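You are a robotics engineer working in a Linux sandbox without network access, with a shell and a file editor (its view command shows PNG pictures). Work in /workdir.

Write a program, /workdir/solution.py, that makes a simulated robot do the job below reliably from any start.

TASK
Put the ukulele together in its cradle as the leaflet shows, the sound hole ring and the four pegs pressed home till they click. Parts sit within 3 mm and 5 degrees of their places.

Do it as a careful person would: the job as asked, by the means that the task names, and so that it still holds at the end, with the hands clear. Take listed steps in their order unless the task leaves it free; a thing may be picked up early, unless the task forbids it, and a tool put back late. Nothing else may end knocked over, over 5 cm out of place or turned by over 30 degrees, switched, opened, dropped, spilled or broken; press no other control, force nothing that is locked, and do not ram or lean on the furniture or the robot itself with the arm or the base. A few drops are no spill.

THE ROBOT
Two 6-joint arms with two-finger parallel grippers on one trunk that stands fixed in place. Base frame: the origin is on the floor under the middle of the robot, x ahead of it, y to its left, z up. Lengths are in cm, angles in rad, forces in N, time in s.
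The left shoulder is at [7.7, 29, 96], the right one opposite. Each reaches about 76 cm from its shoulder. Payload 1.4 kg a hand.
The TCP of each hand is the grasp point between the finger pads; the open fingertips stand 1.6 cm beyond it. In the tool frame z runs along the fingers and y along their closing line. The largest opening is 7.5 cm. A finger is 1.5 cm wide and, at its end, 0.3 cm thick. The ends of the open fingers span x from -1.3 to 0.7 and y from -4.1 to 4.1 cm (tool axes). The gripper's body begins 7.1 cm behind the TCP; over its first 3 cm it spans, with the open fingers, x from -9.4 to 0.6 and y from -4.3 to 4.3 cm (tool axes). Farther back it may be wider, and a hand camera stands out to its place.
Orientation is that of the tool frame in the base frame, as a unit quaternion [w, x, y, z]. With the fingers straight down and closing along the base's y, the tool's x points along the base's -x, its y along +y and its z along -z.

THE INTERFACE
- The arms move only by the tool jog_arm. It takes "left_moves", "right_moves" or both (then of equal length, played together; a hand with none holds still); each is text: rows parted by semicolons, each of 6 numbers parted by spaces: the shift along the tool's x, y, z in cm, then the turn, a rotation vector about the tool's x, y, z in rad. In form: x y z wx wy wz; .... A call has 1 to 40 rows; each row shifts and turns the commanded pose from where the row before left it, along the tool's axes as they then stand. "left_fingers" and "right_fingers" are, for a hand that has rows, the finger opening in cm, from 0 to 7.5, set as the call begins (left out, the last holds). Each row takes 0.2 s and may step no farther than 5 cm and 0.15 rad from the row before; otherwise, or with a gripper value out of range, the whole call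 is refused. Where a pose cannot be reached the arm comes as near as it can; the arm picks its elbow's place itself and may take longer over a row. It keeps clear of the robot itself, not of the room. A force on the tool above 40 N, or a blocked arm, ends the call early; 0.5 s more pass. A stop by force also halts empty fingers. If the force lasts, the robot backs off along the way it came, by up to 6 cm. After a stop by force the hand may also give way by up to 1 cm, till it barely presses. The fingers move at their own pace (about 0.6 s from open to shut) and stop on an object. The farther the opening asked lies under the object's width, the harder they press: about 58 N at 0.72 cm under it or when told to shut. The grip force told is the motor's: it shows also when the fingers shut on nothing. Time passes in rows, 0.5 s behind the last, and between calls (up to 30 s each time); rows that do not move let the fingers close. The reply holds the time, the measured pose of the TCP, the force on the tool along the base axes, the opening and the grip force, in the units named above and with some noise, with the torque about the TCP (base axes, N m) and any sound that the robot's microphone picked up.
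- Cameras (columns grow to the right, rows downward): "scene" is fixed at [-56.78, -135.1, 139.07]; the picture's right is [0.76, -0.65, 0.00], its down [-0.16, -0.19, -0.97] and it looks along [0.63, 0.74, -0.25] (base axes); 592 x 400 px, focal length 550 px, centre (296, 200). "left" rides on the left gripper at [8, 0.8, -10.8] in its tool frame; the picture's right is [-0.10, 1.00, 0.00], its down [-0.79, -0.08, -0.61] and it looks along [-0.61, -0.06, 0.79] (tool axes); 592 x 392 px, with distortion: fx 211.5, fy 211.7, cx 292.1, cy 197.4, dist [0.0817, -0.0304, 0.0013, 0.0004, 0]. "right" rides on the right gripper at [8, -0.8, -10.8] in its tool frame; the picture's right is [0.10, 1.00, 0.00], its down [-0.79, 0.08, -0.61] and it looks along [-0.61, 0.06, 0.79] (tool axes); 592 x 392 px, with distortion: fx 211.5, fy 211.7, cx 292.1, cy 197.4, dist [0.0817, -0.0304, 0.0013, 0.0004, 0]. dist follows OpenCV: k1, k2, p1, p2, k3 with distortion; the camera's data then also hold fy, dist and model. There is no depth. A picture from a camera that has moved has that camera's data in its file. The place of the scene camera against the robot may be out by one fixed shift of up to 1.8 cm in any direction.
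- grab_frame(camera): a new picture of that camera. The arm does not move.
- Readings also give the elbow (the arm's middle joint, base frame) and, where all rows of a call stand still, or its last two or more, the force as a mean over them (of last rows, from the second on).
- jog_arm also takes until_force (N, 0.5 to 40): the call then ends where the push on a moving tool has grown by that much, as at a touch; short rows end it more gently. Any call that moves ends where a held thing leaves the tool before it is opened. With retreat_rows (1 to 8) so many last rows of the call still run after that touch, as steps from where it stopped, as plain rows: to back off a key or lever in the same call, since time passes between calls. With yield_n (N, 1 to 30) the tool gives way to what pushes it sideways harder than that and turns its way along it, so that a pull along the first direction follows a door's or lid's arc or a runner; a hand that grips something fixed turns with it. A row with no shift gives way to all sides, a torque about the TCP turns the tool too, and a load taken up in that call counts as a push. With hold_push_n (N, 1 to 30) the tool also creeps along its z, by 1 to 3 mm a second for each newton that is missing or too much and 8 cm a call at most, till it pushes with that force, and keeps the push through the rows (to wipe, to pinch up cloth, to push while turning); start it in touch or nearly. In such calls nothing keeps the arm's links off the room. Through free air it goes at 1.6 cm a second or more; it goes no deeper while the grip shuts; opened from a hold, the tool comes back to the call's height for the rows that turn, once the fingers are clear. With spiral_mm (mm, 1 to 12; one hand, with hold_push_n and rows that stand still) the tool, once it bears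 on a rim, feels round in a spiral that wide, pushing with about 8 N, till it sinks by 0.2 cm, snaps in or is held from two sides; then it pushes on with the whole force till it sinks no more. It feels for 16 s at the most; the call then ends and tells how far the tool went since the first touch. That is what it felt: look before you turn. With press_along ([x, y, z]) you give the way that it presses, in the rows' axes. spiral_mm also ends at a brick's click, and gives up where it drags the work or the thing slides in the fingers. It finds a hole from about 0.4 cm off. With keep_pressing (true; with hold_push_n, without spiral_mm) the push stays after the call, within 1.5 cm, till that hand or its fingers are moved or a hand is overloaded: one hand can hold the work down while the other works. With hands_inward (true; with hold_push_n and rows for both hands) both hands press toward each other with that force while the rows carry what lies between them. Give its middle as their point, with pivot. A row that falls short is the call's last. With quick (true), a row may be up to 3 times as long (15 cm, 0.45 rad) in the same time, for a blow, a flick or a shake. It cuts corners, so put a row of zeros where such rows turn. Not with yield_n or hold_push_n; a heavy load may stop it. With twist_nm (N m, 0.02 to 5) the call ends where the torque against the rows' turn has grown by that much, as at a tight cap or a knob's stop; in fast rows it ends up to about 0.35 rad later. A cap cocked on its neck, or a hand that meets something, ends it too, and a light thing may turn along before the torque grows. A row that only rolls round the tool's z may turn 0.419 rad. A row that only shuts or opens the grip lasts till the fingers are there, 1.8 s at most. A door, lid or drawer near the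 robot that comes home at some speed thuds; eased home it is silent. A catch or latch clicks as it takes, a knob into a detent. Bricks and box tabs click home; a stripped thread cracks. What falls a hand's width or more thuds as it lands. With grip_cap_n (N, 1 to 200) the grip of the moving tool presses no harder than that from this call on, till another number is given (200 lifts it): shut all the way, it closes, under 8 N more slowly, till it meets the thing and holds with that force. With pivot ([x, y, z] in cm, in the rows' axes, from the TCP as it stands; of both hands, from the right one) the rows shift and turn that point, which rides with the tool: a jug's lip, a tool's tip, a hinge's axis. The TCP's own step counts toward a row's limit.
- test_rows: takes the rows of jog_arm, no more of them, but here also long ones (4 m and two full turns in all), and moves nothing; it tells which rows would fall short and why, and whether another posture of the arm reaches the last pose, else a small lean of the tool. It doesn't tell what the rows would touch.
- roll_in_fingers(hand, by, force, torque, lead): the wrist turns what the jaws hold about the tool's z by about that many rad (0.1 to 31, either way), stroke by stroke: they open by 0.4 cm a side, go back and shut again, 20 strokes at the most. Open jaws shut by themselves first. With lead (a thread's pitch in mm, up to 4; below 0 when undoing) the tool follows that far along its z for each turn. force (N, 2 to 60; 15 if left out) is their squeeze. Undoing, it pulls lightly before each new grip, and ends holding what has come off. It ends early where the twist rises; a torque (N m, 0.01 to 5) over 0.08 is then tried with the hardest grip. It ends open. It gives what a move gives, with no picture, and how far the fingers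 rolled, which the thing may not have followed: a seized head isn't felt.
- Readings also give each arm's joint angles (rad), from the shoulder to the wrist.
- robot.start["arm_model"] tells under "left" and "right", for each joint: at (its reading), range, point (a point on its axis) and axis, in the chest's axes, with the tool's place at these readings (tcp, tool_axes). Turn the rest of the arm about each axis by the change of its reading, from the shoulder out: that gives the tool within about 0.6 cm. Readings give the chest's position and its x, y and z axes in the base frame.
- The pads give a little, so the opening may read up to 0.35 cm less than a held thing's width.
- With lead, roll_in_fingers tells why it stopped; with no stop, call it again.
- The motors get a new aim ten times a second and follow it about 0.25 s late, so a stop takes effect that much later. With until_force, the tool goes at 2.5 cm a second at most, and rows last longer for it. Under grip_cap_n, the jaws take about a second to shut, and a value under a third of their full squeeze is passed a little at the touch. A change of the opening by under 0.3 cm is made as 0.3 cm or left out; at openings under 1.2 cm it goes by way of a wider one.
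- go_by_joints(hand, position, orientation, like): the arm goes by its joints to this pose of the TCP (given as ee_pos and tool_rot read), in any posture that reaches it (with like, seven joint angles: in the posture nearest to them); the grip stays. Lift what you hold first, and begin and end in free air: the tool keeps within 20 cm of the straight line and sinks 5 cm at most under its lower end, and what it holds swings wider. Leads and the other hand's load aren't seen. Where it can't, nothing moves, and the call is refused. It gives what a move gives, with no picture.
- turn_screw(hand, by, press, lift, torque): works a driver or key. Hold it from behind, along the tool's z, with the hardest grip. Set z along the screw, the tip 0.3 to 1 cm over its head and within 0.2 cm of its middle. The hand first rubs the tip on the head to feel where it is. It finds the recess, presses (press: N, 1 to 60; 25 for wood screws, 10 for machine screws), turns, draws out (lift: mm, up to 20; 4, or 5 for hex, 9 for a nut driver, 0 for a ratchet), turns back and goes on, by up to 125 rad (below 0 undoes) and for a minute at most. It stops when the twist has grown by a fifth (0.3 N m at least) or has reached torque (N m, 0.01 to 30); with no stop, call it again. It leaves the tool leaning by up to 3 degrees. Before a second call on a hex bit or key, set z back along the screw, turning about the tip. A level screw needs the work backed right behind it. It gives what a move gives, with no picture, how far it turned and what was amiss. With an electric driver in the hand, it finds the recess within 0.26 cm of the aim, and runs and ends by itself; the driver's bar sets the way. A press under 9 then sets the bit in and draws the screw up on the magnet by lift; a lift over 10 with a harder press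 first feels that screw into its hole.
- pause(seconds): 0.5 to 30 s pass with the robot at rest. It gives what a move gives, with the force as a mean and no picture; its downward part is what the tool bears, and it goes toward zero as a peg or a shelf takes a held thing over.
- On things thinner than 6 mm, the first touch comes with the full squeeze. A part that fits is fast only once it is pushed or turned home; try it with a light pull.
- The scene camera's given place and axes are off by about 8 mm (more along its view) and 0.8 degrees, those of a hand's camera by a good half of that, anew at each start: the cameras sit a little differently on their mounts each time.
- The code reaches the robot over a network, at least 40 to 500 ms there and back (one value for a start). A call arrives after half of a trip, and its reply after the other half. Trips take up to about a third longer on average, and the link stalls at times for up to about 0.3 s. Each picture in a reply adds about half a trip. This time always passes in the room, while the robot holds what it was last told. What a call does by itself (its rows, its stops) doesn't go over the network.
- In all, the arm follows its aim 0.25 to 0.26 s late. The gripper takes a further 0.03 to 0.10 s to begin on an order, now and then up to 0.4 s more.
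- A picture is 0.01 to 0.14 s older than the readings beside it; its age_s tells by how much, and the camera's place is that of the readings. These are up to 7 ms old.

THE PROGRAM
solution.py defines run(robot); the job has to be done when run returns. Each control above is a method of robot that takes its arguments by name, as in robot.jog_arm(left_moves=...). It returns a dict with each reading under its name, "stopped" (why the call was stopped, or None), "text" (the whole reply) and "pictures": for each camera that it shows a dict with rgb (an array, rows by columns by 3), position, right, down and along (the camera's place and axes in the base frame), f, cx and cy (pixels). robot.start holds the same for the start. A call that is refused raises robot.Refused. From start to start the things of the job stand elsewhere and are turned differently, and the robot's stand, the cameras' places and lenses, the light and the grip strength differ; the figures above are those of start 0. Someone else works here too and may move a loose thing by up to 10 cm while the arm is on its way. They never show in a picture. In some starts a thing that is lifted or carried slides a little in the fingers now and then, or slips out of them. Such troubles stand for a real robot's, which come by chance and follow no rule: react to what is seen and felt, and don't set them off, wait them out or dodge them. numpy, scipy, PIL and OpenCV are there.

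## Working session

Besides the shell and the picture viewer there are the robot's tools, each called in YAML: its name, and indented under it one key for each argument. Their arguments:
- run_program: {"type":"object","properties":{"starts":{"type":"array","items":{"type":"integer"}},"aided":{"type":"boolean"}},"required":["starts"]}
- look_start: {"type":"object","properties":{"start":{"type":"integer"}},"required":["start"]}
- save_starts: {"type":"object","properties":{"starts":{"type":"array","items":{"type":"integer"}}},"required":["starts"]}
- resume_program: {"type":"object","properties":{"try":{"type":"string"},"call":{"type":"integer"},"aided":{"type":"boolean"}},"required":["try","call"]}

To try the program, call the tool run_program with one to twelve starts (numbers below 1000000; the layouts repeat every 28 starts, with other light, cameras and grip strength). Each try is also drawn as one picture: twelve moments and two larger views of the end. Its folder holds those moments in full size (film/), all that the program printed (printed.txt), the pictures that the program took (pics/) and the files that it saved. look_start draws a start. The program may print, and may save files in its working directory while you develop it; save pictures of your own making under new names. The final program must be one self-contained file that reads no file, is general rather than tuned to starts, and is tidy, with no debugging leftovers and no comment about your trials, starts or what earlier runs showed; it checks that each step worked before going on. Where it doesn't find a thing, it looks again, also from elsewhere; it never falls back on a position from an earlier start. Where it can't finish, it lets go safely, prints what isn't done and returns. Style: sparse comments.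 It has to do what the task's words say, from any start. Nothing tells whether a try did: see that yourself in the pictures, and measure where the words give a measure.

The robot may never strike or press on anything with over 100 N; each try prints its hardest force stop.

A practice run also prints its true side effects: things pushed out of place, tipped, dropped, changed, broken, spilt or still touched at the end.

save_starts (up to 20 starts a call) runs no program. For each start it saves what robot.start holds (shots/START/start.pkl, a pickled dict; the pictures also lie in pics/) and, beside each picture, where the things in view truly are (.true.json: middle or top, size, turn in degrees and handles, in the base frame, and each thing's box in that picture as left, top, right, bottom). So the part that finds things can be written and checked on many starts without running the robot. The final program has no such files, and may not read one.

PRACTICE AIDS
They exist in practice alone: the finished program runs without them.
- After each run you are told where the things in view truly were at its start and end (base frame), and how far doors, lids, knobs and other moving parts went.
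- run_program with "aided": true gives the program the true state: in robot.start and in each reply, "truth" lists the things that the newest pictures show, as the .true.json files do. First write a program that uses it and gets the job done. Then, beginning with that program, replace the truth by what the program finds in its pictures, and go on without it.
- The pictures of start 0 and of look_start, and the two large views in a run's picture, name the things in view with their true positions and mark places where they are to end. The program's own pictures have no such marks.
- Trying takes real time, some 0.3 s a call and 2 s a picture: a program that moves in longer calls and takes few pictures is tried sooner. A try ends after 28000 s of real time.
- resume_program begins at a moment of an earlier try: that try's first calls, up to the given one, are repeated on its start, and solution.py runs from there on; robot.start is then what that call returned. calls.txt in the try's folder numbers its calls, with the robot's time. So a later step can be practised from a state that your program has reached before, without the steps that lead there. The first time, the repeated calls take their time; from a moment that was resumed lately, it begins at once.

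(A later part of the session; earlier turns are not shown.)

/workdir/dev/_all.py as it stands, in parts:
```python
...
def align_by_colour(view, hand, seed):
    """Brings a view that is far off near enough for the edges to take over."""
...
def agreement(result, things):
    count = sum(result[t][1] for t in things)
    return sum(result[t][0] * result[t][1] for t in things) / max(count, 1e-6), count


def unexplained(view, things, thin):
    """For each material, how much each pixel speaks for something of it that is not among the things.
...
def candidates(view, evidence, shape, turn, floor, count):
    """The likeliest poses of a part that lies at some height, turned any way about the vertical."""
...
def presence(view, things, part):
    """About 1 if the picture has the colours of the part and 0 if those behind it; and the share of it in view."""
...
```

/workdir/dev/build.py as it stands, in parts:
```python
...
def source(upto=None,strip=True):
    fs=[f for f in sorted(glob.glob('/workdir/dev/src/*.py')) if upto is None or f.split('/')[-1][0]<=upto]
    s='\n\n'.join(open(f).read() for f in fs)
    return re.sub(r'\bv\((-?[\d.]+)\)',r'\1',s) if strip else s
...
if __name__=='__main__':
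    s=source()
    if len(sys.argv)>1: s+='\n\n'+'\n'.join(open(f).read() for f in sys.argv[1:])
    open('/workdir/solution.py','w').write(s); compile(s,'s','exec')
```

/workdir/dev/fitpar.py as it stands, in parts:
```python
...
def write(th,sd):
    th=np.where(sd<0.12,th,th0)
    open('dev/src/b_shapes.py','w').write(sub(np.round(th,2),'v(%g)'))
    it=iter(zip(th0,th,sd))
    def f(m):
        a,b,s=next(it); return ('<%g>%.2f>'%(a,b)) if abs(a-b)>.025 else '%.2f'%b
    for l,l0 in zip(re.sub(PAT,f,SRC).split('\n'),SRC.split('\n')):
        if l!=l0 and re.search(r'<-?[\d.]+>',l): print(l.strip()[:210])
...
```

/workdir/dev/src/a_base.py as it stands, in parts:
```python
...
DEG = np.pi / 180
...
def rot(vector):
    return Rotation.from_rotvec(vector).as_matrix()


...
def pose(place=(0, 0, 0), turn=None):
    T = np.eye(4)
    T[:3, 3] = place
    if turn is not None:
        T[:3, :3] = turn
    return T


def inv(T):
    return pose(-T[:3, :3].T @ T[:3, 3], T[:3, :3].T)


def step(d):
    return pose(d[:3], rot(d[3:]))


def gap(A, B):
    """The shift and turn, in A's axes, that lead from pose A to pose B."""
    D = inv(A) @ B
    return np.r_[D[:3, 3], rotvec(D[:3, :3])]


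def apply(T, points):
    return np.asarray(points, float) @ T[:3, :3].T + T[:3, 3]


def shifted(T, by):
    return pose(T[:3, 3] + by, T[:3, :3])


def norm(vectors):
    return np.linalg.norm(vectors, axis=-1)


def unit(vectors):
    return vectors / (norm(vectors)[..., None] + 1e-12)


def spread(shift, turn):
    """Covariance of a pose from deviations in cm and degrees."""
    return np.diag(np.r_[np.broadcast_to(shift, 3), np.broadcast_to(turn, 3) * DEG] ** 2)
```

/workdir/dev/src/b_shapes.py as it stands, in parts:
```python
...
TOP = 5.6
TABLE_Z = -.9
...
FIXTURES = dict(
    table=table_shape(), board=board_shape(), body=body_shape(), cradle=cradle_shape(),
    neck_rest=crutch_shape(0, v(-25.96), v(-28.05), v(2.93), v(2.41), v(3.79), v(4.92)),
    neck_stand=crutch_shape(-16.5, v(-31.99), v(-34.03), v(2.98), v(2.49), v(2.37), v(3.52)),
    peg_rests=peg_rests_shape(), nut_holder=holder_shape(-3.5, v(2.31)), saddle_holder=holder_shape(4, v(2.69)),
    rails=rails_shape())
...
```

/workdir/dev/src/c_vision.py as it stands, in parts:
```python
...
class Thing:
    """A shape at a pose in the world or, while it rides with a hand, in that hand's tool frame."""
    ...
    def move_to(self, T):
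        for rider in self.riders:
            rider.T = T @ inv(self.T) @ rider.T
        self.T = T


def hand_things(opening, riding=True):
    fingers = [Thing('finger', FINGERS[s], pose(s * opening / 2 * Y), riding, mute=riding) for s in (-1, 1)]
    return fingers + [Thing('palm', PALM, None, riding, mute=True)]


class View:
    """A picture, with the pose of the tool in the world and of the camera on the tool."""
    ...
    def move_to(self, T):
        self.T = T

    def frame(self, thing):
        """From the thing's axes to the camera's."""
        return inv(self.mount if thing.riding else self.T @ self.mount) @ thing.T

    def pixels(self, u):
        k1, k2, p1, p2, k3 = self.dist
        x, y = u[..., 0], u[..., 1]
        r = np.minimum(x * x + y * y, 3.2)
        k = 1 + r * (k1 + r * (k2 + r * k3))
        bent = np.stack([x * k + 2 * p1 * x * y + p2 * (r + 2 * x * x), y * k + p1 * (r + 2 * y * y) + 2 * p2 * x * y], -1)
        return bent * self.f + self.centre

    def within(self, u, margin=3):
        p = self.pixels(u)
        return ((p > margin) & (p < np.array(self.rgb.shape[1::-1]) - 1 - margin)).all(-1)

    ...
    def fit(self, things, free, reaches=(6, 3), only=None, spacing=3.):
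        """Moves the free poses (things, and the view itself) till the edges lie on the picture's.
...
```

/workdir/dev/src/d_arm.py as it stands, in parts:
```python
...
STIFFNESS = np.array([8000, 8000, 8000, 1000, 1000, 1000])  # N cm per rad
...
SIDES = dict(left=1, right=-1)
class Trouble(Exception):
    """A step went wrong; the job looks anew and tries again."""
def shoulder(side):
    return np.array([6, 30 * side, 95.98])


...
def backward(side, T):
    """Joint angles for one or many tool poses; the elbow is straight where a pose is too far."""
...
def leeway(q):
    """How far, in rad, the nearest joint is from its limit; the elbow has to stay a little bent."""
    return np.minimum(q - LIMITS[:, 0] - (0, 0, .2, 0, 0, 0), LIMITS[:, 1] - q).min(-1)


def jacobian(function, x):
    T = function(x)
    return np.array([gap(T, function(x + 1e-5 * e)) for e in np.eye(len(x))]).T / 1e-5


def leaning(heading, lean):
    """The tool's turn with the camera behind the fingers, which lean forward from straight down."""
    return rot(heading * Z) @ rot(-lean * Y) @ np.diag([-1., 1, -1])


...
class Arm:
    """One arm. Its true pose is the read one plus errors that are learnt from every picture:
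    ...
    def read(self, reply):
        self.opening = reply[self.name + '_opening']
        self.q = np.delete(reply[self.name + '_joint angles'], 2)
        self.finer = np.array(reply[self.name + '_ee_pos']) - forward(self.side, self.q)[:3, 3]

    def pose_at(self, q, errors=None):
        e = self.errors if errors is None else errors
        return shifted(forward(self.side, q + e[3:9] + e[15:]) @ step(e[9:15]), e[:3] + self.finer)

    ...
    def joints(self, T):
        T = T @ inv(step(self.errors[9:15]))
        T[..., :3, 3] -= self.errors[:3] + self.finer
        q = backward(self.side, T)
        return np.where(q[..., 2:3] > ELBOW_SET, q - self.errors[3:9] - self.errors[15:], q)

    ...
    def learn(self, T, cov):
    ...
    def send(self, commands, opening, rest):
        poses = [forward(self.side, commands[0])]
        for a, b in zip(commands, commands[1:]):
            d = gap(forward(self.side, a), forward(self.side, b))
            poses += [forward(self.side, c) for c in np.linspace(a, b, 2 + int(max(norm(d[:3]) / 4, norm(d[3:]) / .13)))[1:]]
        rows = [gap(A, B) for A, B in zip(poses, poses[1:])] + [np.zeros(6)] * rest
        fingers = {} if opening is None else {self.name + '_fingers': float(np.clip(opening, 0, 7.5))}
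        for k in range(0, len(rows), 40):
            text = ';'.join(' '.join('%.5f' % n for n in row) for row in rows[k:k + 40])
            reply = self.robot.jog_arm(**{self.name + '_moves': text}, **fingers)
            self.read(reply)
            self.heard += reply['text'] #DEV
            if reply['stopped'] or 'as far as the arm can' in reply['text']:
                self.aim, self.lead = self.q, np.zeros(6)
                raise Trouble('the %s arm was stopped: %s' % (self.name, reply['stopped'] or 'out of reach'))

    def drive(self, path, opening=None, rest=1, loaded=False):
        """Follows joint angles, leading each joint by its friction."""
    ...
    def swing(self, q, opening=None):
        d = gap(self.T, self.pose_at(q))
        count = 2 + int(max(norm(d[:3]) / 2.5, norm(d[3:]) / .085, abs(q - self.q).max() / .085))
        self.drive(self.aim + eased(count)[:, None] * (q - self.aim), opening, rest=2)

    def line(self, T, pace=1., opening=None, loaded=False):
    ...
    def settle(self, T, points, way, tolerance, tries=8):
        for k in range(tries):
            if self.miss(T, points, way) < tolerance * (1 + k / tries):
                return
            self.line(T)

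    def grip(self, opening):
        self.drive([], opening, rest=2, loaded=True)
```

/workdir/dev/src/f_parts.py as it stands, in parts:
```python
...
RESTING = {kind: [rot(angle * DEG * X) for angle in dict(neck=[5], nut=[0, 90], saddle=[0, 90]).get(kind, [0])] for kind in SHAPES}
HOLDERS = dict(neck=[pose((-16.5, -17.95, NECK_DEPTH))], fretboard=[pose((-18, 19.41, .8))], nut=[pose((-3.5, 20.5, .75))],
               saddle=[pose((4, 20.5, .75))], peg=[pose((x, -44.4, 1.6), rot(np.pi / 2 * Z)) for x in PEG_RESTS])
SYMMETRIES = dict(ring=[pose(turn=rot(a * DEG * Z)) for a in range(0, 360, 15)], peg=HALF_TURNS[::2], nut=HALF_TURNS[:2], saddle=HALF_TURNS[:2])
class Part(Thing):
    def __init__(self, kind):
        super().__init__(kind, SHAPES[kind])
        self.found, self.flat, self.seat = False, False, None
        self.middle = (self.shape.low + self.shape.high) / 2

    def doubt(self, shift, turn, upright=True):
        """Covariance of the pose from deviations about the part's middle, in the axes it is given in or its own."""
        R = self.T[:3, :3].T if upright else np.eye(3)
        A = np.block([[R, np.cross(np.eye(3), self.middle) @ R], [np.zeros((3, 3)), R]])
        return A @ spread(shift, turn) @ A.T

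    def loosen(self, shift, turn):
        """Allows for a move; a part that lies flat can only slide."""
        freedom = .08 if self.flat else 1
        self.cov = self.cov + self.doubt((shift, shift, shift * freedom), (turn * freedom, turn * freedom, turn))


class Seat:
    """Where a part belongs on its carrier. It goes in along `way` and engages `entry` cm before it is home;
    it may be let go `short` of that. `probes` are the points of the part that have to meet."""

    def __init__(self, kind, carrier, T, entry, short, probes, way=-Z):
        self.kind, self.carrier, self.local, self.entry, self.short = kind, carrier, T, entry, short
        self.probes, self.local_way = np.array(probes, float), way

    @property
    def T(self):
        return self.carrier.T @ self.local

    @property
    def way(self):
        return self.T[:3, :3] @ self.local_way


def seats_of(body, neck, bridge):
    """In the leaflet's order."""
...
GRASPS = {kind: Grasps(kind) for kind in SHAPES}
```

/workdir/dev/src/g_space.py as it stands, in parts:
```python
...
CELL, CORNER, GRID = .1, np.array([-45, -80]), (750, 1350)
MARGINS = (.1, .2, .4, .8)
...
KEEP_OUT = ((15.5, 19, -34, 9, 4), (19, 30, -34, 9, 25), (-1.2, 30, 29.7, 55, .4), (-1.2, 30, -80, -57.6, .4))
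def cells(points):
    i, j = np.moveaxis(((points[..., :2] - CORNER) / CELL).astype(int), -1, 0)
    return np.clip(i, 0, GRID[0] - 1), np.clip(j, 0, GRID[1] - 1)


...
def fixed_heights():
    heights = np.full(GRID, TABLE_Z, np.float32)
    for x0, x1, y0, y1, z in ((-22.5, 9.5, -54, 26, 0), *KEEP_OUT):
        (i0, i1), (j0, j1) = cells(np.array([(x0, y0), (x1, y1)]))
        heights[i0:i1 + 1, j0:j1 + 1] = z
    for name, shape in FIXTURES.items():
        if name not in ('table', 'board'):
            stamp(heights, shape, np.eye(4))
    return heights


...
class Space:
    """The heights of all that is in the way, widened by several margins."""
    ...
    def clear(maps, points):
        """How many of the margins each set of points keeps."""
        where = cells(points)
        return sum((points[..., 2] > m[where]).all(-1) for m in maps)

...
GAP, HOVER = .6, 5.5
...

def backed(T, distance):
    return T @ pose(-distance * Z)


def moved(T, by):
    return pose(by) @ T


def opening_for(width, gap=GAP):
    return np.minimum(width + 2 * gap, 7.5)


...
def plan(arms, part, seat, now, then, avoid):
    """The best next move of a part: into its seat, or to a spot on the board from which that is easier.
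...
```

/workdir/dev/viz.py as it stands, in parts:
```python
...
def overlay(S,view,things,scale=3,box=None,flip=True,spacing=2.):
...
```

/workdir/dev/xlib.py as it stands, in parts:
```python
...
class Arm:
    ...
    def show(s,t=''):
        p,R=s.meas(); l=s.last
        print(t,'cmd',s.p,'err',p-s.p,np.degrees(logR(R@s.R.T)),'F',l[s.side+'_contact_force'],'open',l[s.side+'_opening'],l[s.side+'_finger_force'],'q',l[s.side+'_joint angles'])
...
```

```bash
cd /workdir; cat >> dev/src/d_arm.py <<'EOF'

    def short_of(self, T, points, way):
        return np.mean((apply(T, points) - apply(self.T, points)) @ way)

    def advance(self, T, points, way, beyond=0., stride=.25, steer_till=-9.):
        """Goes along the way to pose T in small steps, steering sideways until it is `steer_till` short.

        Ends where something holds the tool back, else `beyond` past T. Returns whether it was held back.
        """
        wanted, rail = self.short_of(T, points, way), T
        while True:
            left = self.short_of(T, points, way)
            log('  adv', wanted, left, (apply(self.T, points) - apply(moved(T, -left * way), points)).ravel()) #DEV
            if left - wanted > .45:
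                return True
            if left < .04 - beyond or wanted <= -beyond - .6:
                return False
            if left > steer_till:
                self.aim = self.joints(moved(self.T, (left - wanted) * way))
                rail = T
            elif rail is T:
                rail = moved(self.pose_at(self.aim), wanted * way)
            wanted -= min(stride, max(left + beyond, .12))
            self.line(moved(rail, -wanted * way), loaded=True)

    def relax(self):
        self.drive([self.q])

    def push(self, T, force, point, rest=1):
        """Commands the joints so that the tool, while held at pose T, presses with a force at one of its points."""
        q = self.joints(T)
        J = jacobian(lambda q: pose(apply(self.pose_at(q), point)), q)[:3]
        wanted = q + J.T @ force / STIFFNESS
        count = 1 + int(abs(wanted - self.aim).max() / .06)
        self.drive(np.linspace(self.aim, wanted, count + 1)[1:], rest=rest, loaded=True)
EOF
python - <<'EOF'
s=open('/workdir/dev/src/g_space.py').read()
a=s.index('def backed'); b=s.index('def opening_for'); fn=s[a:b]; s=s[:a]+s[b:]
s=s.replace("heights = np.full(GRID, TABLE_Z, np.float32)\n    for x0, x1, y0, y1, z in ((-22.5","heights = np.full(GRID, TABLE_Z, np.float32)\n    for x0, x1, y0, y1, z in ((-22.5")
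open('/workdir/dev/src/g_space.py','w').write(s)
t=open('/workdir/dev/src/a_base.py').read()
t=t.replace("def norm(vectors):",fn+"def norm(vectors):")
t=t.replace('''def shifted(T, by):
    return pose(T[:3, 3] + by, T[:3, :3])


''','')
t+='''

LOG = open('log.txt', 'w') if __name__ != 'S' else None #DEV
def log(*a): #DEV
    if LOG: print(*[np.array2string(np.asarray(x), precision=2, suppress_small=True, max_line_width=200, floatmode='fixed') if isinstance(x, (float, np.ndarray, np.floating)) else x for x in a], file=LOG, flush=True) #DEV
'''
open('/workdir/dev/src/a_base.py','w').write(t)
t=open('/workdir/dev/src/d_arm.py').read().replace('shifted(','moved(')
t=t.replace("            self.heard += reply['text'] #DEV\n","            self.heard += reply['text'].lower()\n            log('    !', [l for l in reply['text'].split('\\n') if not l.startswith(('left_', 'right_', 'time_s', 'chest'))]) if len(reply['text'].split('\\n')) > 23 or reply['stopped'] else 0 #DEV\n")
open('/workdir/dev/src/d_arm.py','w').write(t)
EOF
cat > dev/src/h_scene.py <<'EOF'
# ---------------------------------------------------------------- the scene

SEARCHED = ((-14, 18), (4, 21), (-15, -5), (-13, -24), (11, 13), (-12, -43), (3, -25), (12, 0), (-24, 5), (2, -48), (-24, -30), (0, 0))


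class Scene:
    """What is known of the kit, and the moves that serve to see it."""

    def __init__(self, robot):
        self.robot, self.arms = robot, [Arm(robot, name) for name in SIDES]
        self.fixtures = [Thing(name, shape, mute=name in ('table', 'rails')) for name, shape in FIXTURES.items()]
        self.parts = [Part(kind) for kind in ('neck', 'fretboard', 'ring', 'bridge', 'nut', 'peg', 'peg', 'peg', 'peg', 'saddle')]
        self.views, self.random = [], np.random.default_rng(0)

    def named(self, name):
        return next(thing for thing in self.fixtures + self.parts if thing.name == name)

    def standing(self):
        return [part for part in self.parts if part.found and not part.riding]

    def things(self, arm):
        return self.fixtures + self.standing() + ([arm.held] if arm.held else []) + hand_things(arm.opening)

    def space(self, without=None):
        return Space([(part.shape, part.T) for part in self.standing() if part is not without])

    def picture(self, arm):
        view = View(self.robot.grab_frame(camera=arm.name)['pictures'][arm.name], arm.T, arm.mount)
        view.cov, view.opening = arm.doubt()[1] + spread(.1, .2), arm.opening
        return view

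    def station(self, arm, place, heading, lean):
        """Goes to a pose given in the base frame, well above the table."""
        arm.swing(backward(arm.side, pose(np.multiply(place, (1, arm.side, 1)), leaning(heading * arm.side * DEG, lean * DEG))), 7.5)

    def locate(self, arm):
        """Finds the camera's place on the hand and the board's place before the arm."""
        for place, lean in (((40, 25, 97), 16), ((36, 18, 102), 10), ((42, 32, 104), 8), ((34, 26, 96), 24)):
            self.station(arm, place, 0, lean)
            view, hand = self.picture(arm), hand_things(arm.opening)
            start, cov = view.T, view.cov
            view.T, view.mount, view.cov = arm.mount, np.eye(4), spread(.35, .25)
            view.fit(hand_things(arm.opening, False), [view], (16, 10, 6, 3, 2))
            view.mount = view.T
            for seed in range(3):
                view.T, view.cov = start, cov
                align_by_colour(view, hand, seed)
                view.cov = spread(1.5, 3)
                view.fit(self.fixtures + hand, [view], (16, 10))
                view.cov = spread(1., 2)
                if agreement(view.fit(self.fixtures + hand, [view], (10, 6, 3)), self.fixtures)[0] > .6:
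                    arm.mount = view.mount
                    arm.learn(view.T, view.cov)
                    self.views.append(view)
                    log('located', arm.name, arm.errors[:3], arm.errors[3:9] / DEG) #DEV
                    return
        raise Trouble('the board was not found')

    def begin(self):
        for arm in self.arms:
            self.station(arm, *PARK)
        for arm in self.arms:
            self.locate(arm)
            self.station(arm, *PARK)

    def park(self, arm):
        T = arm.pose_at(backward(arm.side, pose(np.multiply(PARK[0], (1, arm.side, 1)), leaning(PARK[1] * arm.side * DEG, 0))))
        if norm(gap(arm.T, T)[:3]) > 3:
            self.travel(arm, T)

    def raised(self, arm, T, height):
        """Joint angles for a pose above T, drawn toward the shoulder as far as the reach demands."""
        inward = unit((shoulder(arm.side) + arm.errors[:3] - T[:3, 3]) * (1, 1, 0))
        options = arm.joints(np.array([moved(T, height * (Z + share * inward)) for share in (0, .15, .3, .6, -.3, -.6)]))
        return options[np.argmax(np.minimum(leeway(options), .1))]

    def travel(self, arm, T, opening=None):
        """Takes the hand to a pose, over whatever lies between."""
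        for other in self.arms:
            if other is not arm and not self.parking:
                self.parking = True
                try:
                    self.park(other)
                finally:
                    self.parking = False
        space, goal = self.space(), arm.joints(T)
        load = apply(arm.held.T, arm.held.shape.points) if arm.held else np.zeros((0, 3))
        width, best = max(arm.opening, opening or 0), None
        for up, down in sorted(itertools.product((0, 3, 6, 10, 15), repeat=2), key=sum):
            stops = [self.raised(arm, arm.T, up), self.raised(arm, T, down)]
            poses = np.array([arm.pose_at(q) for q in np.linspace(*stops, 4 + int(abs(stops[1] - stops[0]).max() / .06))])
            room = space.room(arm, moved(poses, -1.2 * Z), width, load).min()
            if min(map(leeway, stops)) > -.05 and (best is None or room > best[0]):
                best = room, up, down, stops
                if room == len(MARGINS):
                    break
        if best is None or best[0] < 1:
            raise Trouble('there is no free way for the %s hand' % arm.name)
        _, up, down, stops = best
        log('travel', arm.name, best[:3], T[:3, 3]) #DEV
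        if up:
            arm.line(arm.pose_at(stops[0]), 2.5)
        arm.swing(stops[1] if down else goal, opening)
        if down:
            arm.line(T, 2.)

    def look(self, arm, *focus):
        """Takes a picture and corrects the arm's pose and the near parts' by it; the parts in focus have to show."""
        view, things = self.picture(arm), self.things(arm)
        riders = [rider for part in self.parts for rider in part.riders]
        free = [part for part in self.parts if part in things and part not in riders and
                (part in focus or part.riding or view.range_of(part) < 30)]
        only = self.fixtures + free + [rider for part in free for rider in part.riders]
        for part in free:
            part.loosen(*((.1, 1.) if part in focus or part.riding else (.02, .2)))
        before = {body: (body.T, body.cov) for body in [view, *free]}
        for reaches in ((12, 6, 3, 2), (24, 16, 10, 6, 3, 2)):
            for body, (T, body.cov) in before.items():
                body.move_to(T)
            view.cov = view.cov * (reaches[0] / 12) ** 3
            result = view.fit(things, [view, *free], reaches, only)
            share, count = agreement(result, self.fixtures + [part for part in free if not part.riding and result[part][0] > .5])
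            if share > .55:
                break
        log('look', arm.name, '%.2f %d' % (share, count), gap(before[view][0], view.T) * (1, 1, 1, 57, 57, 57), *['%s %.2f %d' % (p.name, *result[p]) for p in free]) #DEV
        if share < .45:
            for part in free:
                part.move_to(before[part][0])
            snap(view, things) #DEV
            raise Trouble('a picture does not match the scene')
        arm.learn(view.T, view.cov)
        self.views = self.views[-5:] + [view]
        for part in free:
            if result[part][0] < .7 and result[part][1] > 12:
                self.refit(view, things, part, result[part][0], *before[part])
        snap(view, things) #DEV
        for part in focus:
            if not part.found:
                raise Trouble('the %s is not where it was' % part.name)
        return view

    def refit(self, view, things, part, share, T, cov):
        """Tries wider for a part that fits badly, and gives it up if it is clearly gone."""
        best = share, part.T, part.cov
        for k in range(8):
            part.move_to(T)
            part.cov = cov
            part.loosen(.4, 6 if part.name not in ('neck', 'fretboard') else 2)
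            if k:
                part.move_to(T @ step(self.random.multivariate_normal(np.zeros(6), part.cov)))
            share = view.fit(things, [part], (10, 6, 3, 2), [part, *part.riders])[part][0]
            if share > best[0] + .08:
                best = share, part.T, part.cov
        share, T, part.cov = best
        part.move_to(T)
        there, shown = presence(view, things, part)
        log('  refit', part.name, share, there, shown) #DEV
        if shown > .3 and (share < .35 or share < .55 and there < .4):
            self.lose(part)

    def lose(self, part):
        part.found, self.views = False, self.views[-1:]

    def spot(self, part, view):
        """The best pose that one picture offers for a missing part: its score, the pose, its covariance and flatness."""
        known = self.fixtures + self.standing() + hand_things(view.opening)
        guesses = [(T, None) for T in HOLDERS.get(part.name, []) if all(norm(T[:3, 3] - other.T[:3, 3]) > 1 for other in self.standing())]
        best = (0,)
        for searching in (False, True):
            if searching and best[0] < .75:
                evidence = unexplained(view, known, part.name in ('nut', 'saddle', 'peg'))
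                guesses = [(T, floor) for turn in RESTING[part.name] for floor in (0, TABLE_Z, TOP)[:2 + (part.name not in ('neck', 'fretboard'))]
                           for T in candidates(view, evidence, part.shape, turn, floor, 4)]
            elif searching:
                break
            for part.T, floor in guesses:
                level, start = part.floor(), part.T
                if floor is not None and (level not in (floor, None) or level is None and floor == TOP or part.kept_out()):
                    continue
                part.flat, part.cov = floor is None or level is not None and part.name not in ('neck', 'peg'), part.doubt(.03, .3)
                part.loosen(*((.1, 1) if floor is None else (.6, 3 if part.name == 'neck' else 9)))
                share, count = view.fit(known + [part], [part], (4, 2) if floor is None else (10, 6, 3, 2), [part], 2)[part]
                there, shown = presence(view, known + [part], part)
                score = share * min(there / .75, 1) * min(shown / .6, 1) * min(count / 25, 1) * min(42 / view.range_of(part), 1) ** .5
                if part.name == 'saddle' and floor is None and there < .7:
                    score = 0
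                if score > best[0] and not any(norm(apply(part.T, part.middle) - place) < 1.5 for place in part.not_at):
                    best = score, part.T, part.cov, part.flat
        return best

    def viewpoint(self, point, arms):
        """An arm and a pose from which its camera has a free and near view of a point."""
        space, options = self.space(), []
        for arm in arms:
            heading = np.arctan2(*(point - shoulder(arm.side) - arm.errors[:3])[1::-1])
            draws = self.random.uniform((-.6, -.15, .15, 19), (.6, .9, .62, 44), (400, 4))
            turns = np.array([leaning(heading + a, lean) for a, lean, _, _ in draws])
            rays = (turns @ rot(-draws[:, 2:3] * Y))[..., 2]
            poses = np.array([pose(point - d * ray - R @ arm.mount[:3, 3], R) for R, ray, d in zip(turns, rays, draws[:, 3])])
            sight = point - rays[:, None] * np.arange(1.5, 16, .5)[:, None]
            able = (leeway(arm.joints(poses)) > .1) & (space.room(arm, moved(poses, -2.5 * Z), 7.5) == len(MARGINS))
            cost = draws[:, 3] + 14 * rays[:, 2] + 30 * (sight[..., 2] < space.heights[cells(sight)]).any(1) + 5 * abs(draws[:, 0])
            cost += 6 * (norm(arm.T[:3, 3] - poses[:, :3, 3]) > 30) + 12 * (norm(arm.T[:3, 3] - poses[:, :3, 3]) < 5)
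            options += [(c, arm, T) for c, T in zip(cost[able], poses[able])]
        if not options:
            raise Trouble('a place cannot be looked at')
        return min(options, key=lambda option: option[0])[1:]

    def look_at(self, point, *focus, arms=None):
        arm, T = self.viewpoint(np.array(point, float), arms or self.arms)
        self.travel(arm, T, 7.5)
        return self.look(arm, *focus)

    def find(self, part):
        """Seeks a part in the latest pictures, then in new ones from all over the board."""
        places, views, best = list(SEARCHED), self.views, (0,)
        if part.cov is not None:
            places.sort(key=lambda place: norm(place - part.T[:2, 3]))
        for turn in range(2 * len(places) + 1):
            best = max([best] + [self.spot(part, view) for view in views], key=lambda result: result[0])
            log('find', part.name, turn, best[0], best[1][:3, 3] if best[0] else '') #DEV
            if best[0] > .45:
                part.T, part.cov, part.flat = best[1:]
                part.found, middle = True, apply(part.T, part.middle)
                if best[0] > .72:
                    return
                part.loosen(.4, 4)
                self.look_at(middle)
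                if part.found:
                    return
                part.not_at.append(middle)
                best = (0,)
            views = [self.look_at((*places[turn % len(places)], 0))]
        part.not_at.clear()
        raise Trouble('the %s was not found' % part.name)


PARK = ((22, 42, 99), 30, 0)
SNAPS = [0] #DEV
def snap(view, things): #DEV
    import sys; sys.path.insert(0, '/workdir/dev'); import viz #DEV
    SNAPS[0] += 1; cv2.imwrite('o%03d.jpg' % SNAPS[0], viz.overlay(None, view, things, 2, spacing=3)); log('  snap', SNAPS[0]) #DEV
EOF
cat > dev/src/i_job.py <<'EOF'
# ---------------------------------------------------------------- the job

FINGERTIPS = np.array([(0, 0, 1.2)])


class Job(Scene):
    def __init__(self, robot):
        super().__init__(robot)
        self.parking = False
        self.seats = seats_of(self.named('body'), self.named('neck'), self.named('bridge'))

    def pick(self, arm, part, grasp):
        grasps = GRASPS[part.name]
        G, width, planned = grasps.T[grasp], grasps.width[grasp], part.T
        self.travel(arm, backed(part.T @ G, HOVER), opening_for(width, GAP + .4))
        part.loosen(.3, 3)
        self.look(arm, part)
        if part.name == 'ring':
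            G = min((turn @ G for turn in SYMMETRIES['ring']), key=lambda G: norm(gap(planned @ grasps.T[grasp], part.T @ G)[3:]))
        change = gap(planned @ grasps.T[grasp], part.T @ G)
        if norm(change[:3]) > 1.2 or norm(change[3:]) > 10 * DEG:
            raise Trouble('the %s lies otherwise than planned' % part.name)
        way = (part.T @ G)[:3, 2]
        arm.line(backed(part.T @ G, 2), opening=opening_for(width))
        self.look(arm, part)
        T = part.T @ G
        arm.settle(backed(T, 1.6), FINGERTIPS, way, .08)
        if arm.advance(T, FINGERTIPS, way, stride=.45) and arm.short_of(T, FINGERTIPS, way) > .3:
            raise Trouble('the fingers met something beside the %s' % part.name)
        arm.relax()
        arm.settle(T, FINGERTIPS, 0 * way, .1, 3)
        arm.grip(0)
        log('gripped', part.name, width, arm.opening, gap(T, arm.T) * (1, 1, 1, 57, 57, 57)) #DEV
        if not width - .55 < arm.opening < width + .3:
            arm.grip(opening_for(width))
            raise Trouble('the %s was missed' % part.name)
        tip = pose(FINGERTIPS[0])
        slip = gap(tip, inv(arm.T) @ part.T @ G @ tip) * (1, 0, 1, 0, 1, 0)
        part.T, part.riding, part.flat, arm.held = tip @ step(slip) @ inv(G @ tip), True, False, part
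        part.cov = part.doubt(.04, 1.5)
        arm.relax()

    def lift(self, arm):
        arm.line(moved(arm.T, 2.8 * Z), .8)
        self.look(arm, arm.held)

    def release(self, arm, flat=False):
        part = arm.held
        arm.relax()
        T = arm.T
        arm.grip(min(arm.opening + 1, 7.5))
        part.T, part.riding, part.flat, arm.held = T @ part.T, False, False, None
        part.cov = part.doubt(.12, 2.5)
        arm.line(backed(arm.T, 2), .6)
        arm.line(moved(backed(arm.T, 2), Z), 1.5, opening=7.5 if part.name != 'peg' else 4)

    def put_down(self, arm, spot):
        part = arm.held
        self.travel(arm, moved(spot @ inv(part.T), 2 * Z))
        self.look(arm, part)
        arm.advance(spot @ inv(part.T), FINGERTIPS, -Z, .1, .35)
        self.release(arm)
        self.look(arm, part)

    def insert(self, arm, seat, turn):
        part = arm.held
        goal = lambda: seat.T @ turn @ inv(part.T)
        hover = lambda gap: moved(goal(), -(seat.entry + gap) * seat.way)
        focus = [part] + ([seat.carrier] if seat.carrier in self.parts else [])
        self.travel(arm, hover(1.5))
        self.look(arm, *focus)
        for attempt in range(12):
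            probes = apply(part.T, seat.probes)
            if attempt % 3 == 0:
                arm.line(hover(.45))
                arm.settle(hover(.45), probes, seat.way, .1, 4)
                self.look(arm, *focus)
                probes = apply(part.T, seat.probes)
            off = self.random.normal(0, .02 * min(attempt, 5), 3)
            off -= (off @ seat.way) * seat.way
            arm.settle(moved(hover(.35), off), probes, seat.way, .04)
            arm.advance(moved(goal(), off), probes, seat.way, .25, .25 if seat.entry < 2 else .35, seat.entry - .3)
            left = arm.short_of(goal(), probes, seat.way)
            log('insert', part.name, attempt, left, off, (apply(goal(), probes) - apply(arm.T, probes)).ravel()) #DEV
            if left < seat.short:
                return
            arm.relax()
            arm.line(moved(arm.T, -(seat.entry + .35 - left) * seat.way), .5)
        raise Trouble('the %s does not go in' % part.name)

    def misfit(self, part, seat):
        """How far a part is from its seat, in cm at its middle and in degrees."""
        errors = [(norm(apply(part.T, part.middle) - apply(seat.T @ turn, part.middle)), norm(gap(seat.T @ turn, part.T)[3:]) / DEG)
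                  for turn in SYMMETRIES.get(part.name, [np.eye(4)])]
        return min(errors, key=lambda error: error[1])

    def fit_part(self, part, seat):
        for _ in range(3):
            space = self.space(part)
            route = plan(self.arms, part, seat, space, space, lambda arm: 0)
            if not np.isfinite(route.cost):
                raise Trouble('no grasp')
            G = GRASPS[part.name].T[route.grasp]
            log('ROUTE', part.name, route.cost, route.arm.name, 'lean/tilt', np.arcsin(G[2, :2]) / DEG, G[:3, 3], isinstance(route.target, tuple)) #DEV
            self.pick(route.arm, part, route.grasp)
            self.lift(route.arm)
            if isinstance(route.target, tuple):
                self.insert(route.arm, *route.target)
                self.release(route.arm)
                self.look(route.arm, part)
                log('PLACED', part.name, self.misfit(part, seat), gap(seat.T, part.T) * (1, 1, 1, 57, 57, 57)) #DEV
                return
            self.put_down(route.arm, route.target)
EOF
python - <<'EOF'
f='/workdir/dev/src/f_parts.py'; s=open(f).read()
s=s.replace("self.found, self.flat, self.seat = False, False, None","self.found, self.flat, self.seat, self.not_at = False, False, None, []")
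s=s.replace('''

class Seat:''','''
    def floor(self):
        """The height of the board, the table or the body, if all of the part is over one of them."""
        x, y, _ = apply(self.T, self.shape.points).T
        if (abs(x) < 8).all() and (abs(y) < 12).all():
            return TOP
        over = (abs(x + 6.5) < 16) & (abs(y + 14) < 40)
        return 0 if over.all() else None if over.any() else TABLE_Z

    def kept_out(self):
        x, y, _ = apply(self.T, self.middle)
        return any(x0 < x < x1 and y0 < y < y1 for x0, x1, y0, y1, _ in KEEP_OUT)


class Seat:''')
open(f,'w').write(s)
f='/workdir/dev/src/c_vision.py'; s=open(f).read()
s=s.replace('''    def pixels(self, u):''','''    def range_of(self, thing):
        """Distance to the nearest point of a thing that is in the picture."""
        p = apply(self.frame(thing), thing.shape.points)
        return norm(p[(p[:, 2] > 1) & self.within(p[:, :2] / np.maximum(p[:, 2:], 1))]).min(initial=999)

    def pixels(self, u):''')
open(f,'w').write(s)
f='/workdir/dev/build.py'; s=open(f).read()
s=s.replace("    s=source()\n","    s=source()\n    if '--final' in sys.argv: sys.argv.remove('--final'); s=re.sub(r'\\n{4,}','\\n\\n\\n',''.join(l for l in s.splitlines(True) if '#DEV' not in l)).rstrip()+'\\n'\n")
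open(f,'w').write(s)
EOF
cat > dev/run_a.py <<'EOF'
def run(robot):
    import traceback
    job=Job(robot)
    try:
        job.begin()
        for p in job.parts: job.find(p)
        for seat in job.seats:
            if seat.kind in ('bridge','saddle'): job.fit_part(job.named(seat.kind),seat)
    except Exception: print(traceback.format_exc()[-600:])
EOF
python dev/build.py dev/run_a.py
```

```text
(no output)
```

run_program:
  starts: [4]

```text
start 4: the program ran to its end; ended at 162 s after 106 calls; force stops 0; side effects: none; picture: runs/018_start4/film.png
truly, at the start (base frame, cm): ukulele neck middle [41.5, -14.2, 77.2], turned -90.0 degrees; ukulele fretboard middle [40.0, 30.0, 76.0], turned -90.0 degrees; ebony string nut middle [54.5, 38.5, 76.2], turned -90.0 degrees; ukulele bridge middle [40.4, 8.3, 75.4], turned -95.0 degrees; bridge saddle middle [70.4, 41.8, 74.5], turned -60.0 degrees; sound hole ring middle [57.8, 43.5, 75.4], turned -87.0 degrees; friction peg middle [51.3, -30.0, 76.5], turned 0.0 degrees; friction peg middle [55.5, -30.0, 76.5], turned 0.0 degrees; friction peg middle [59.7, -30.0, 76.5], turned 0.0 degrees; friction peg middle [63.9, -30.0, 76.5], turned 0.0 degrees; blue patch plug middle [60.5, 48.2, 74.7], turned -90.0 degrees; blue patch plug middle [60.5, 52.4, 74.7], turned -90.0 degrees; yellow patch plug middle [60.5, -44.4, 74.7], turned -90.0 degrees; green patch plug middle [60.5, -48.6, 74.7], turned -90.0 degrees; yellow patch plug middle [60.5, -40.2, 74.7], turned -90.0 degrees; red patch plug middle [60.5, 56.6, 74.7], turned -90.0 degrees
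truly, at the end (base frame, cm): ukulele neck middle [41.5, -14.2, 77.2], turned -90.0 degrees; ukulele fretboard middle [40.0, 30.0, 76.0], turned -90.0 degrees; ebony string nut middle [54.5, 38.5, 76.2], turned -90.0 degrees; ukulele bridge middle [58.1, 23.2, 81.0], turned -90.0 degrees; bridge saddle middle [70.4, 41.8, 74.5], turned -60.0 degrees; sound hole ring middle [57.8, 43.5, 75.4], turned -87.0 degrees; friction peg middle [51.3, -30.0, 76.5], turned 0.0 degrees; friction peg middle [55.5, -30.0, 76.5], turned 0.0 degrees; friction peg middle [59.7, -30.0, 76.5], turned 0.0 degrees; friction peg middle [63.9, -30.0, 76.5], turned 0.0 degrees; ukulele body middle [58.0, 18.0, 78.0], turned -90.0 degrees; ukulele work board middle [51.5, 4.0, 76.9], turned -90.0 degrees; blue patch plug middle [60.5, 48.2, 74.7], turned -90.0 degrees; ukulele kit leaflet middle [83.2, 8.3, 87.3], turned -89.0 degrees; blue patch plug middle [60.5, 52.4, 74.7], turned -90.0 degrees; blue pedal lead middle [71.4, 50.3, 74.3]
Traceback (most recent call last):
  File "solution.py", line 1532, in run
    if seat.kind in ('bridge','saddle'): job.fit_part(job.named(seat.kind),seat)
                                         ~~~~~~~~~~~~^^^^^^^^^^^^^^^^^^^^^^^^^^^
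  File "solution.py", line 1511, in fit_part
    raise Trouble('no grasp')
<run_path>.Trouble: no grasp
```

```bash
cd /workdir; ls; ls runs | tail -5; cat runs/018_start4/log.txt | tail -80; wc -l dev/src/*.py dev/*.py
```

```text
dev
pics
runs
shots
solution.py
start0
015_start8
016_start13
016_start27
017_start27
018_start4
located left [-58.15 -17.69 -74.89] [-0.08  0.00 -0.00  0.19 -0.92  1.00]
located right [-58.85 -17.53 -74.96] [-0.17 -0.00 -0.02 -1.38  1.26  0.57]
find neck 0 0.87 [-16.42 -17.75   4.04]
find fretboard 0 0.98 [-18.00  19.34   0.76]
find ring 0 0.70 [-0.31 25.36  0.86]
travel left (np.int64(4), 0, 0) [-2.27 24.23  6.92]
look left 0.81 544 [ 0.08  0.06 -0.04  0.46  0.28 -0.36] ring 0.90 213
  snap 1
find bridge 0 1.00 [-17.55  -9.76  -0.02]
find nut 0 0.79 [-3.51 20.46  0.75]
find peg 0 0.88 [ -6.67 -44.23   1.60]
find peg 0 0.85 [ -2.49 -44.26   1.60]
find peg 0 0.81 [  1.73 -44.27   1.60]
find peg 0 0.76 [  5.91 -44.30   1.60]
find saddle 0 0.70 [15.54  6.25 -0.89]
travel left (np.int64(4), 0, 0) [ 7.19  4.93 13.15]
look left 0.77 305 [ 0.24  0.10  0.10 -0.33 -0.45  0.20] saddle 0.83 19
  snap 2
ROUTE bridge 0.12 left lean/tilt [-15.00   0.00] [-0.31  0.00  1.78] True
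travel left (np.int64(4), 0, 0) [-19.25  -9.62   7.09]
look left 0.88 1192 [-0.34  0.05  0.21 -0.40  0.18  0.37] neck 0.78 213 fretboard 0.92 319 bridge 0.90 149
  snap 3
look left 0.86 1053 [ 0.06 -0.08 -0.09  0.08 -0.21  0.14] neck 0.82 209 fretboard 0.79 244 bridge 0.91 159
  snap 4
  adv 1.75 1.75 [0.03 0.01 0.01]
  adv 1.30 1.64 [ 0.33 -0.03  0.09]
  adv 0.85 1.08 [-0.20  0.06 -0.05]
  adv 0.40 0.54 [-0.08  0.20 -0.02]
  adv -0.05 0.23 [-0.00 -0.07  0.00]
  adv -0.29 -0.08 [-0.10  0.02 -0.03]
gripped bridge 2.18 2.06 [-0.04 -0.05 -0.14 -0.03  0.12 -0.17]
look left 0.86 915 [ 0.06 -0.05  0.04  0.01  0.21  0.02] neck 0.79 199 fretboard 0.82 276 bridge 0.88 151
  snap 5
travel left (np.int64(4), 3, 3) [-0.35  5.15  9.45]
look left 0.82 865 [-0.27 -0.36  0.05 -0.22  0.54 -0.04] ring 0.87 243 bridge 0.91 151 nut 0.96 43
  snap 6
look left 0.82 902 [-0.41 -0.03 -0.25  0.02 -0.43  0.02] ring 0.87 241 bridge 0.90 150 nut 0.95 47
  snap 7
  adv 1.00 1.00 [ 0.09 -0.05 -0.01  0.09 -0.04  0.01]
  adv 0.75 0.97 [ 0.09 -0.07 -0.01  0.09 -0.08  0.01]
  adv 0.50 0.95 [ 0.10 -0.01 -0.01  0.10 -0.01  0.01]
insert bridge 0 0.95 [0.00 0.00 0.00] [-0.10  0.01 -0.94 -0.10  0.01 -0.96]
  adv 0.96 0.96 [ 0.05 -0.02 -0.01  0.05 -0.01  0.01]
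  adv 0.71 0.95 [ 0.06 -0.01 -0.00  0.06  0.00  0.00]
  adv 0.46 0.92 [ 0.07 -0.04 -0.02  0.07 -0.05  0.02]
insert bridge 1 0.92 [0.01 0.00 0.00] [-0.07  0.04 -0.90 -0.07  0.05 -0.94]
  adv 0.95 0.95 [ 0.04 -0.04 -0.00  0.04 -0.04  0.00]
  adv 0.70 0.94 [ 0.05 -0.00 -0.00  0.05  0.01  0.00]
  adv 0.45 0.93 [ 0.05 -0.06 -0.01  0.05 -0.06  0.01]
insert bridge 2 0.93 [-0.02  0.05  0.00] [-0.03  0.01 -0.92 -0.03  0.01 -0.94]
look left 0.83 924 [ 0.22  0.17  0.15  0.04  0.48 -0.26] ring 0.89 229 bridge 0.90 147 nut 0.97 45
  snap 8
  adv 0.76 0.76 [-0.09  0.06  0.03 -0.09  0.06 -0.03]
  adv 0.51 0.75 [-0.09 -0.03  0.02 -0.09 -0.03 -0.02]
  adv 0.26 0.76 [-0.09  0.02 -0.01 -0.09  0.02  0.01]
insert bridge 3 0.76 [0.02 0.01 0.00] [ 0.07 -0.02 -0.75  0.07 -0.03 -0.77]
  adv 1.02 1.02 [ 0.03  0.01 -0.00  0.03  0.03  0.00]
  adv 0.77 0.59 [-0.09 -0.04  0.01 -0.09 -0.05 -0.01]
  adv 0.52 0.42 [-0.09  0.06  0.01 -0.09  0.06 -0.01]
  adv 0.27 0.27 [-0.10 -0.16  0.01 -0.10 -0.17 -0.01]
  adv 0.02 0.12 [-0.04  0.08  0.01 -0.04  0.09 -0.01]
  adv -0.23 0.11 [-0.04  0.07  0.02 -0.04  0.08 -0.02]
  adv -0.48 0.11 [-0.05  0.06 -0.00 -0.05  0.07  0.00]
insert bridge 4 0.11 [0.14 0.07 0.00] [-0.09 -0.14 -0.10 -0.09 -0.14 -0.11]
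look left 0.82 1060 [0.02 0.11 0.07 0.00 0.01 0.03] ring 0.86 256 bridge 0.87 143 nut 0.97 36
  snap 9
PLACED bridge (np.float64(0.20470088622213556), np.float64(1.3168155081014559)) [-0.03  0.02  0.20  0.19  1.28 -0.20]
    75 dev/src/a_base.py
   271 dev/src/b_shapes.py
   190 dev/src/c_vision.py
   202 dev/src/d_arm.py
   118 dev/src/e_find.py
   127 dev/src/f_parts.py
   168 dev/src/g_space.py
   242 dev/src/h_scene.py
   113 dev/src/i_job.py
  1109 dev/_all.py
    53 dev/ba.py
    12 dev/build.py
    15 dev/common.py
    23 dev/fing.py
    11 dev/fitfing.py
    59 dev/fitpar.py
    24 dev/kin1.py
    11 dev/layouts.py
    15 dev/mont.py
    17 dev/ortho.py
   119 dev/pts.py
     9 dev/run_a.py
    20 dev/run_fing.py
    60 dev/run_parts.py
    20 dev/run_rep.py
    27 dev/run_survey.py
    29 dev/surv.py
    17 dev/t1.py
    18 dev/t2.py
     9 dev/t3.py
    10 dev/t4.py
    32 dev/t5.py
    12 dev/t6.py
    16 dev/t7.py
    33 dev/t8.py
    17 dev/tab.py
     9 dev/viz.py
    77 dev/xlib.py
  3389 total
```

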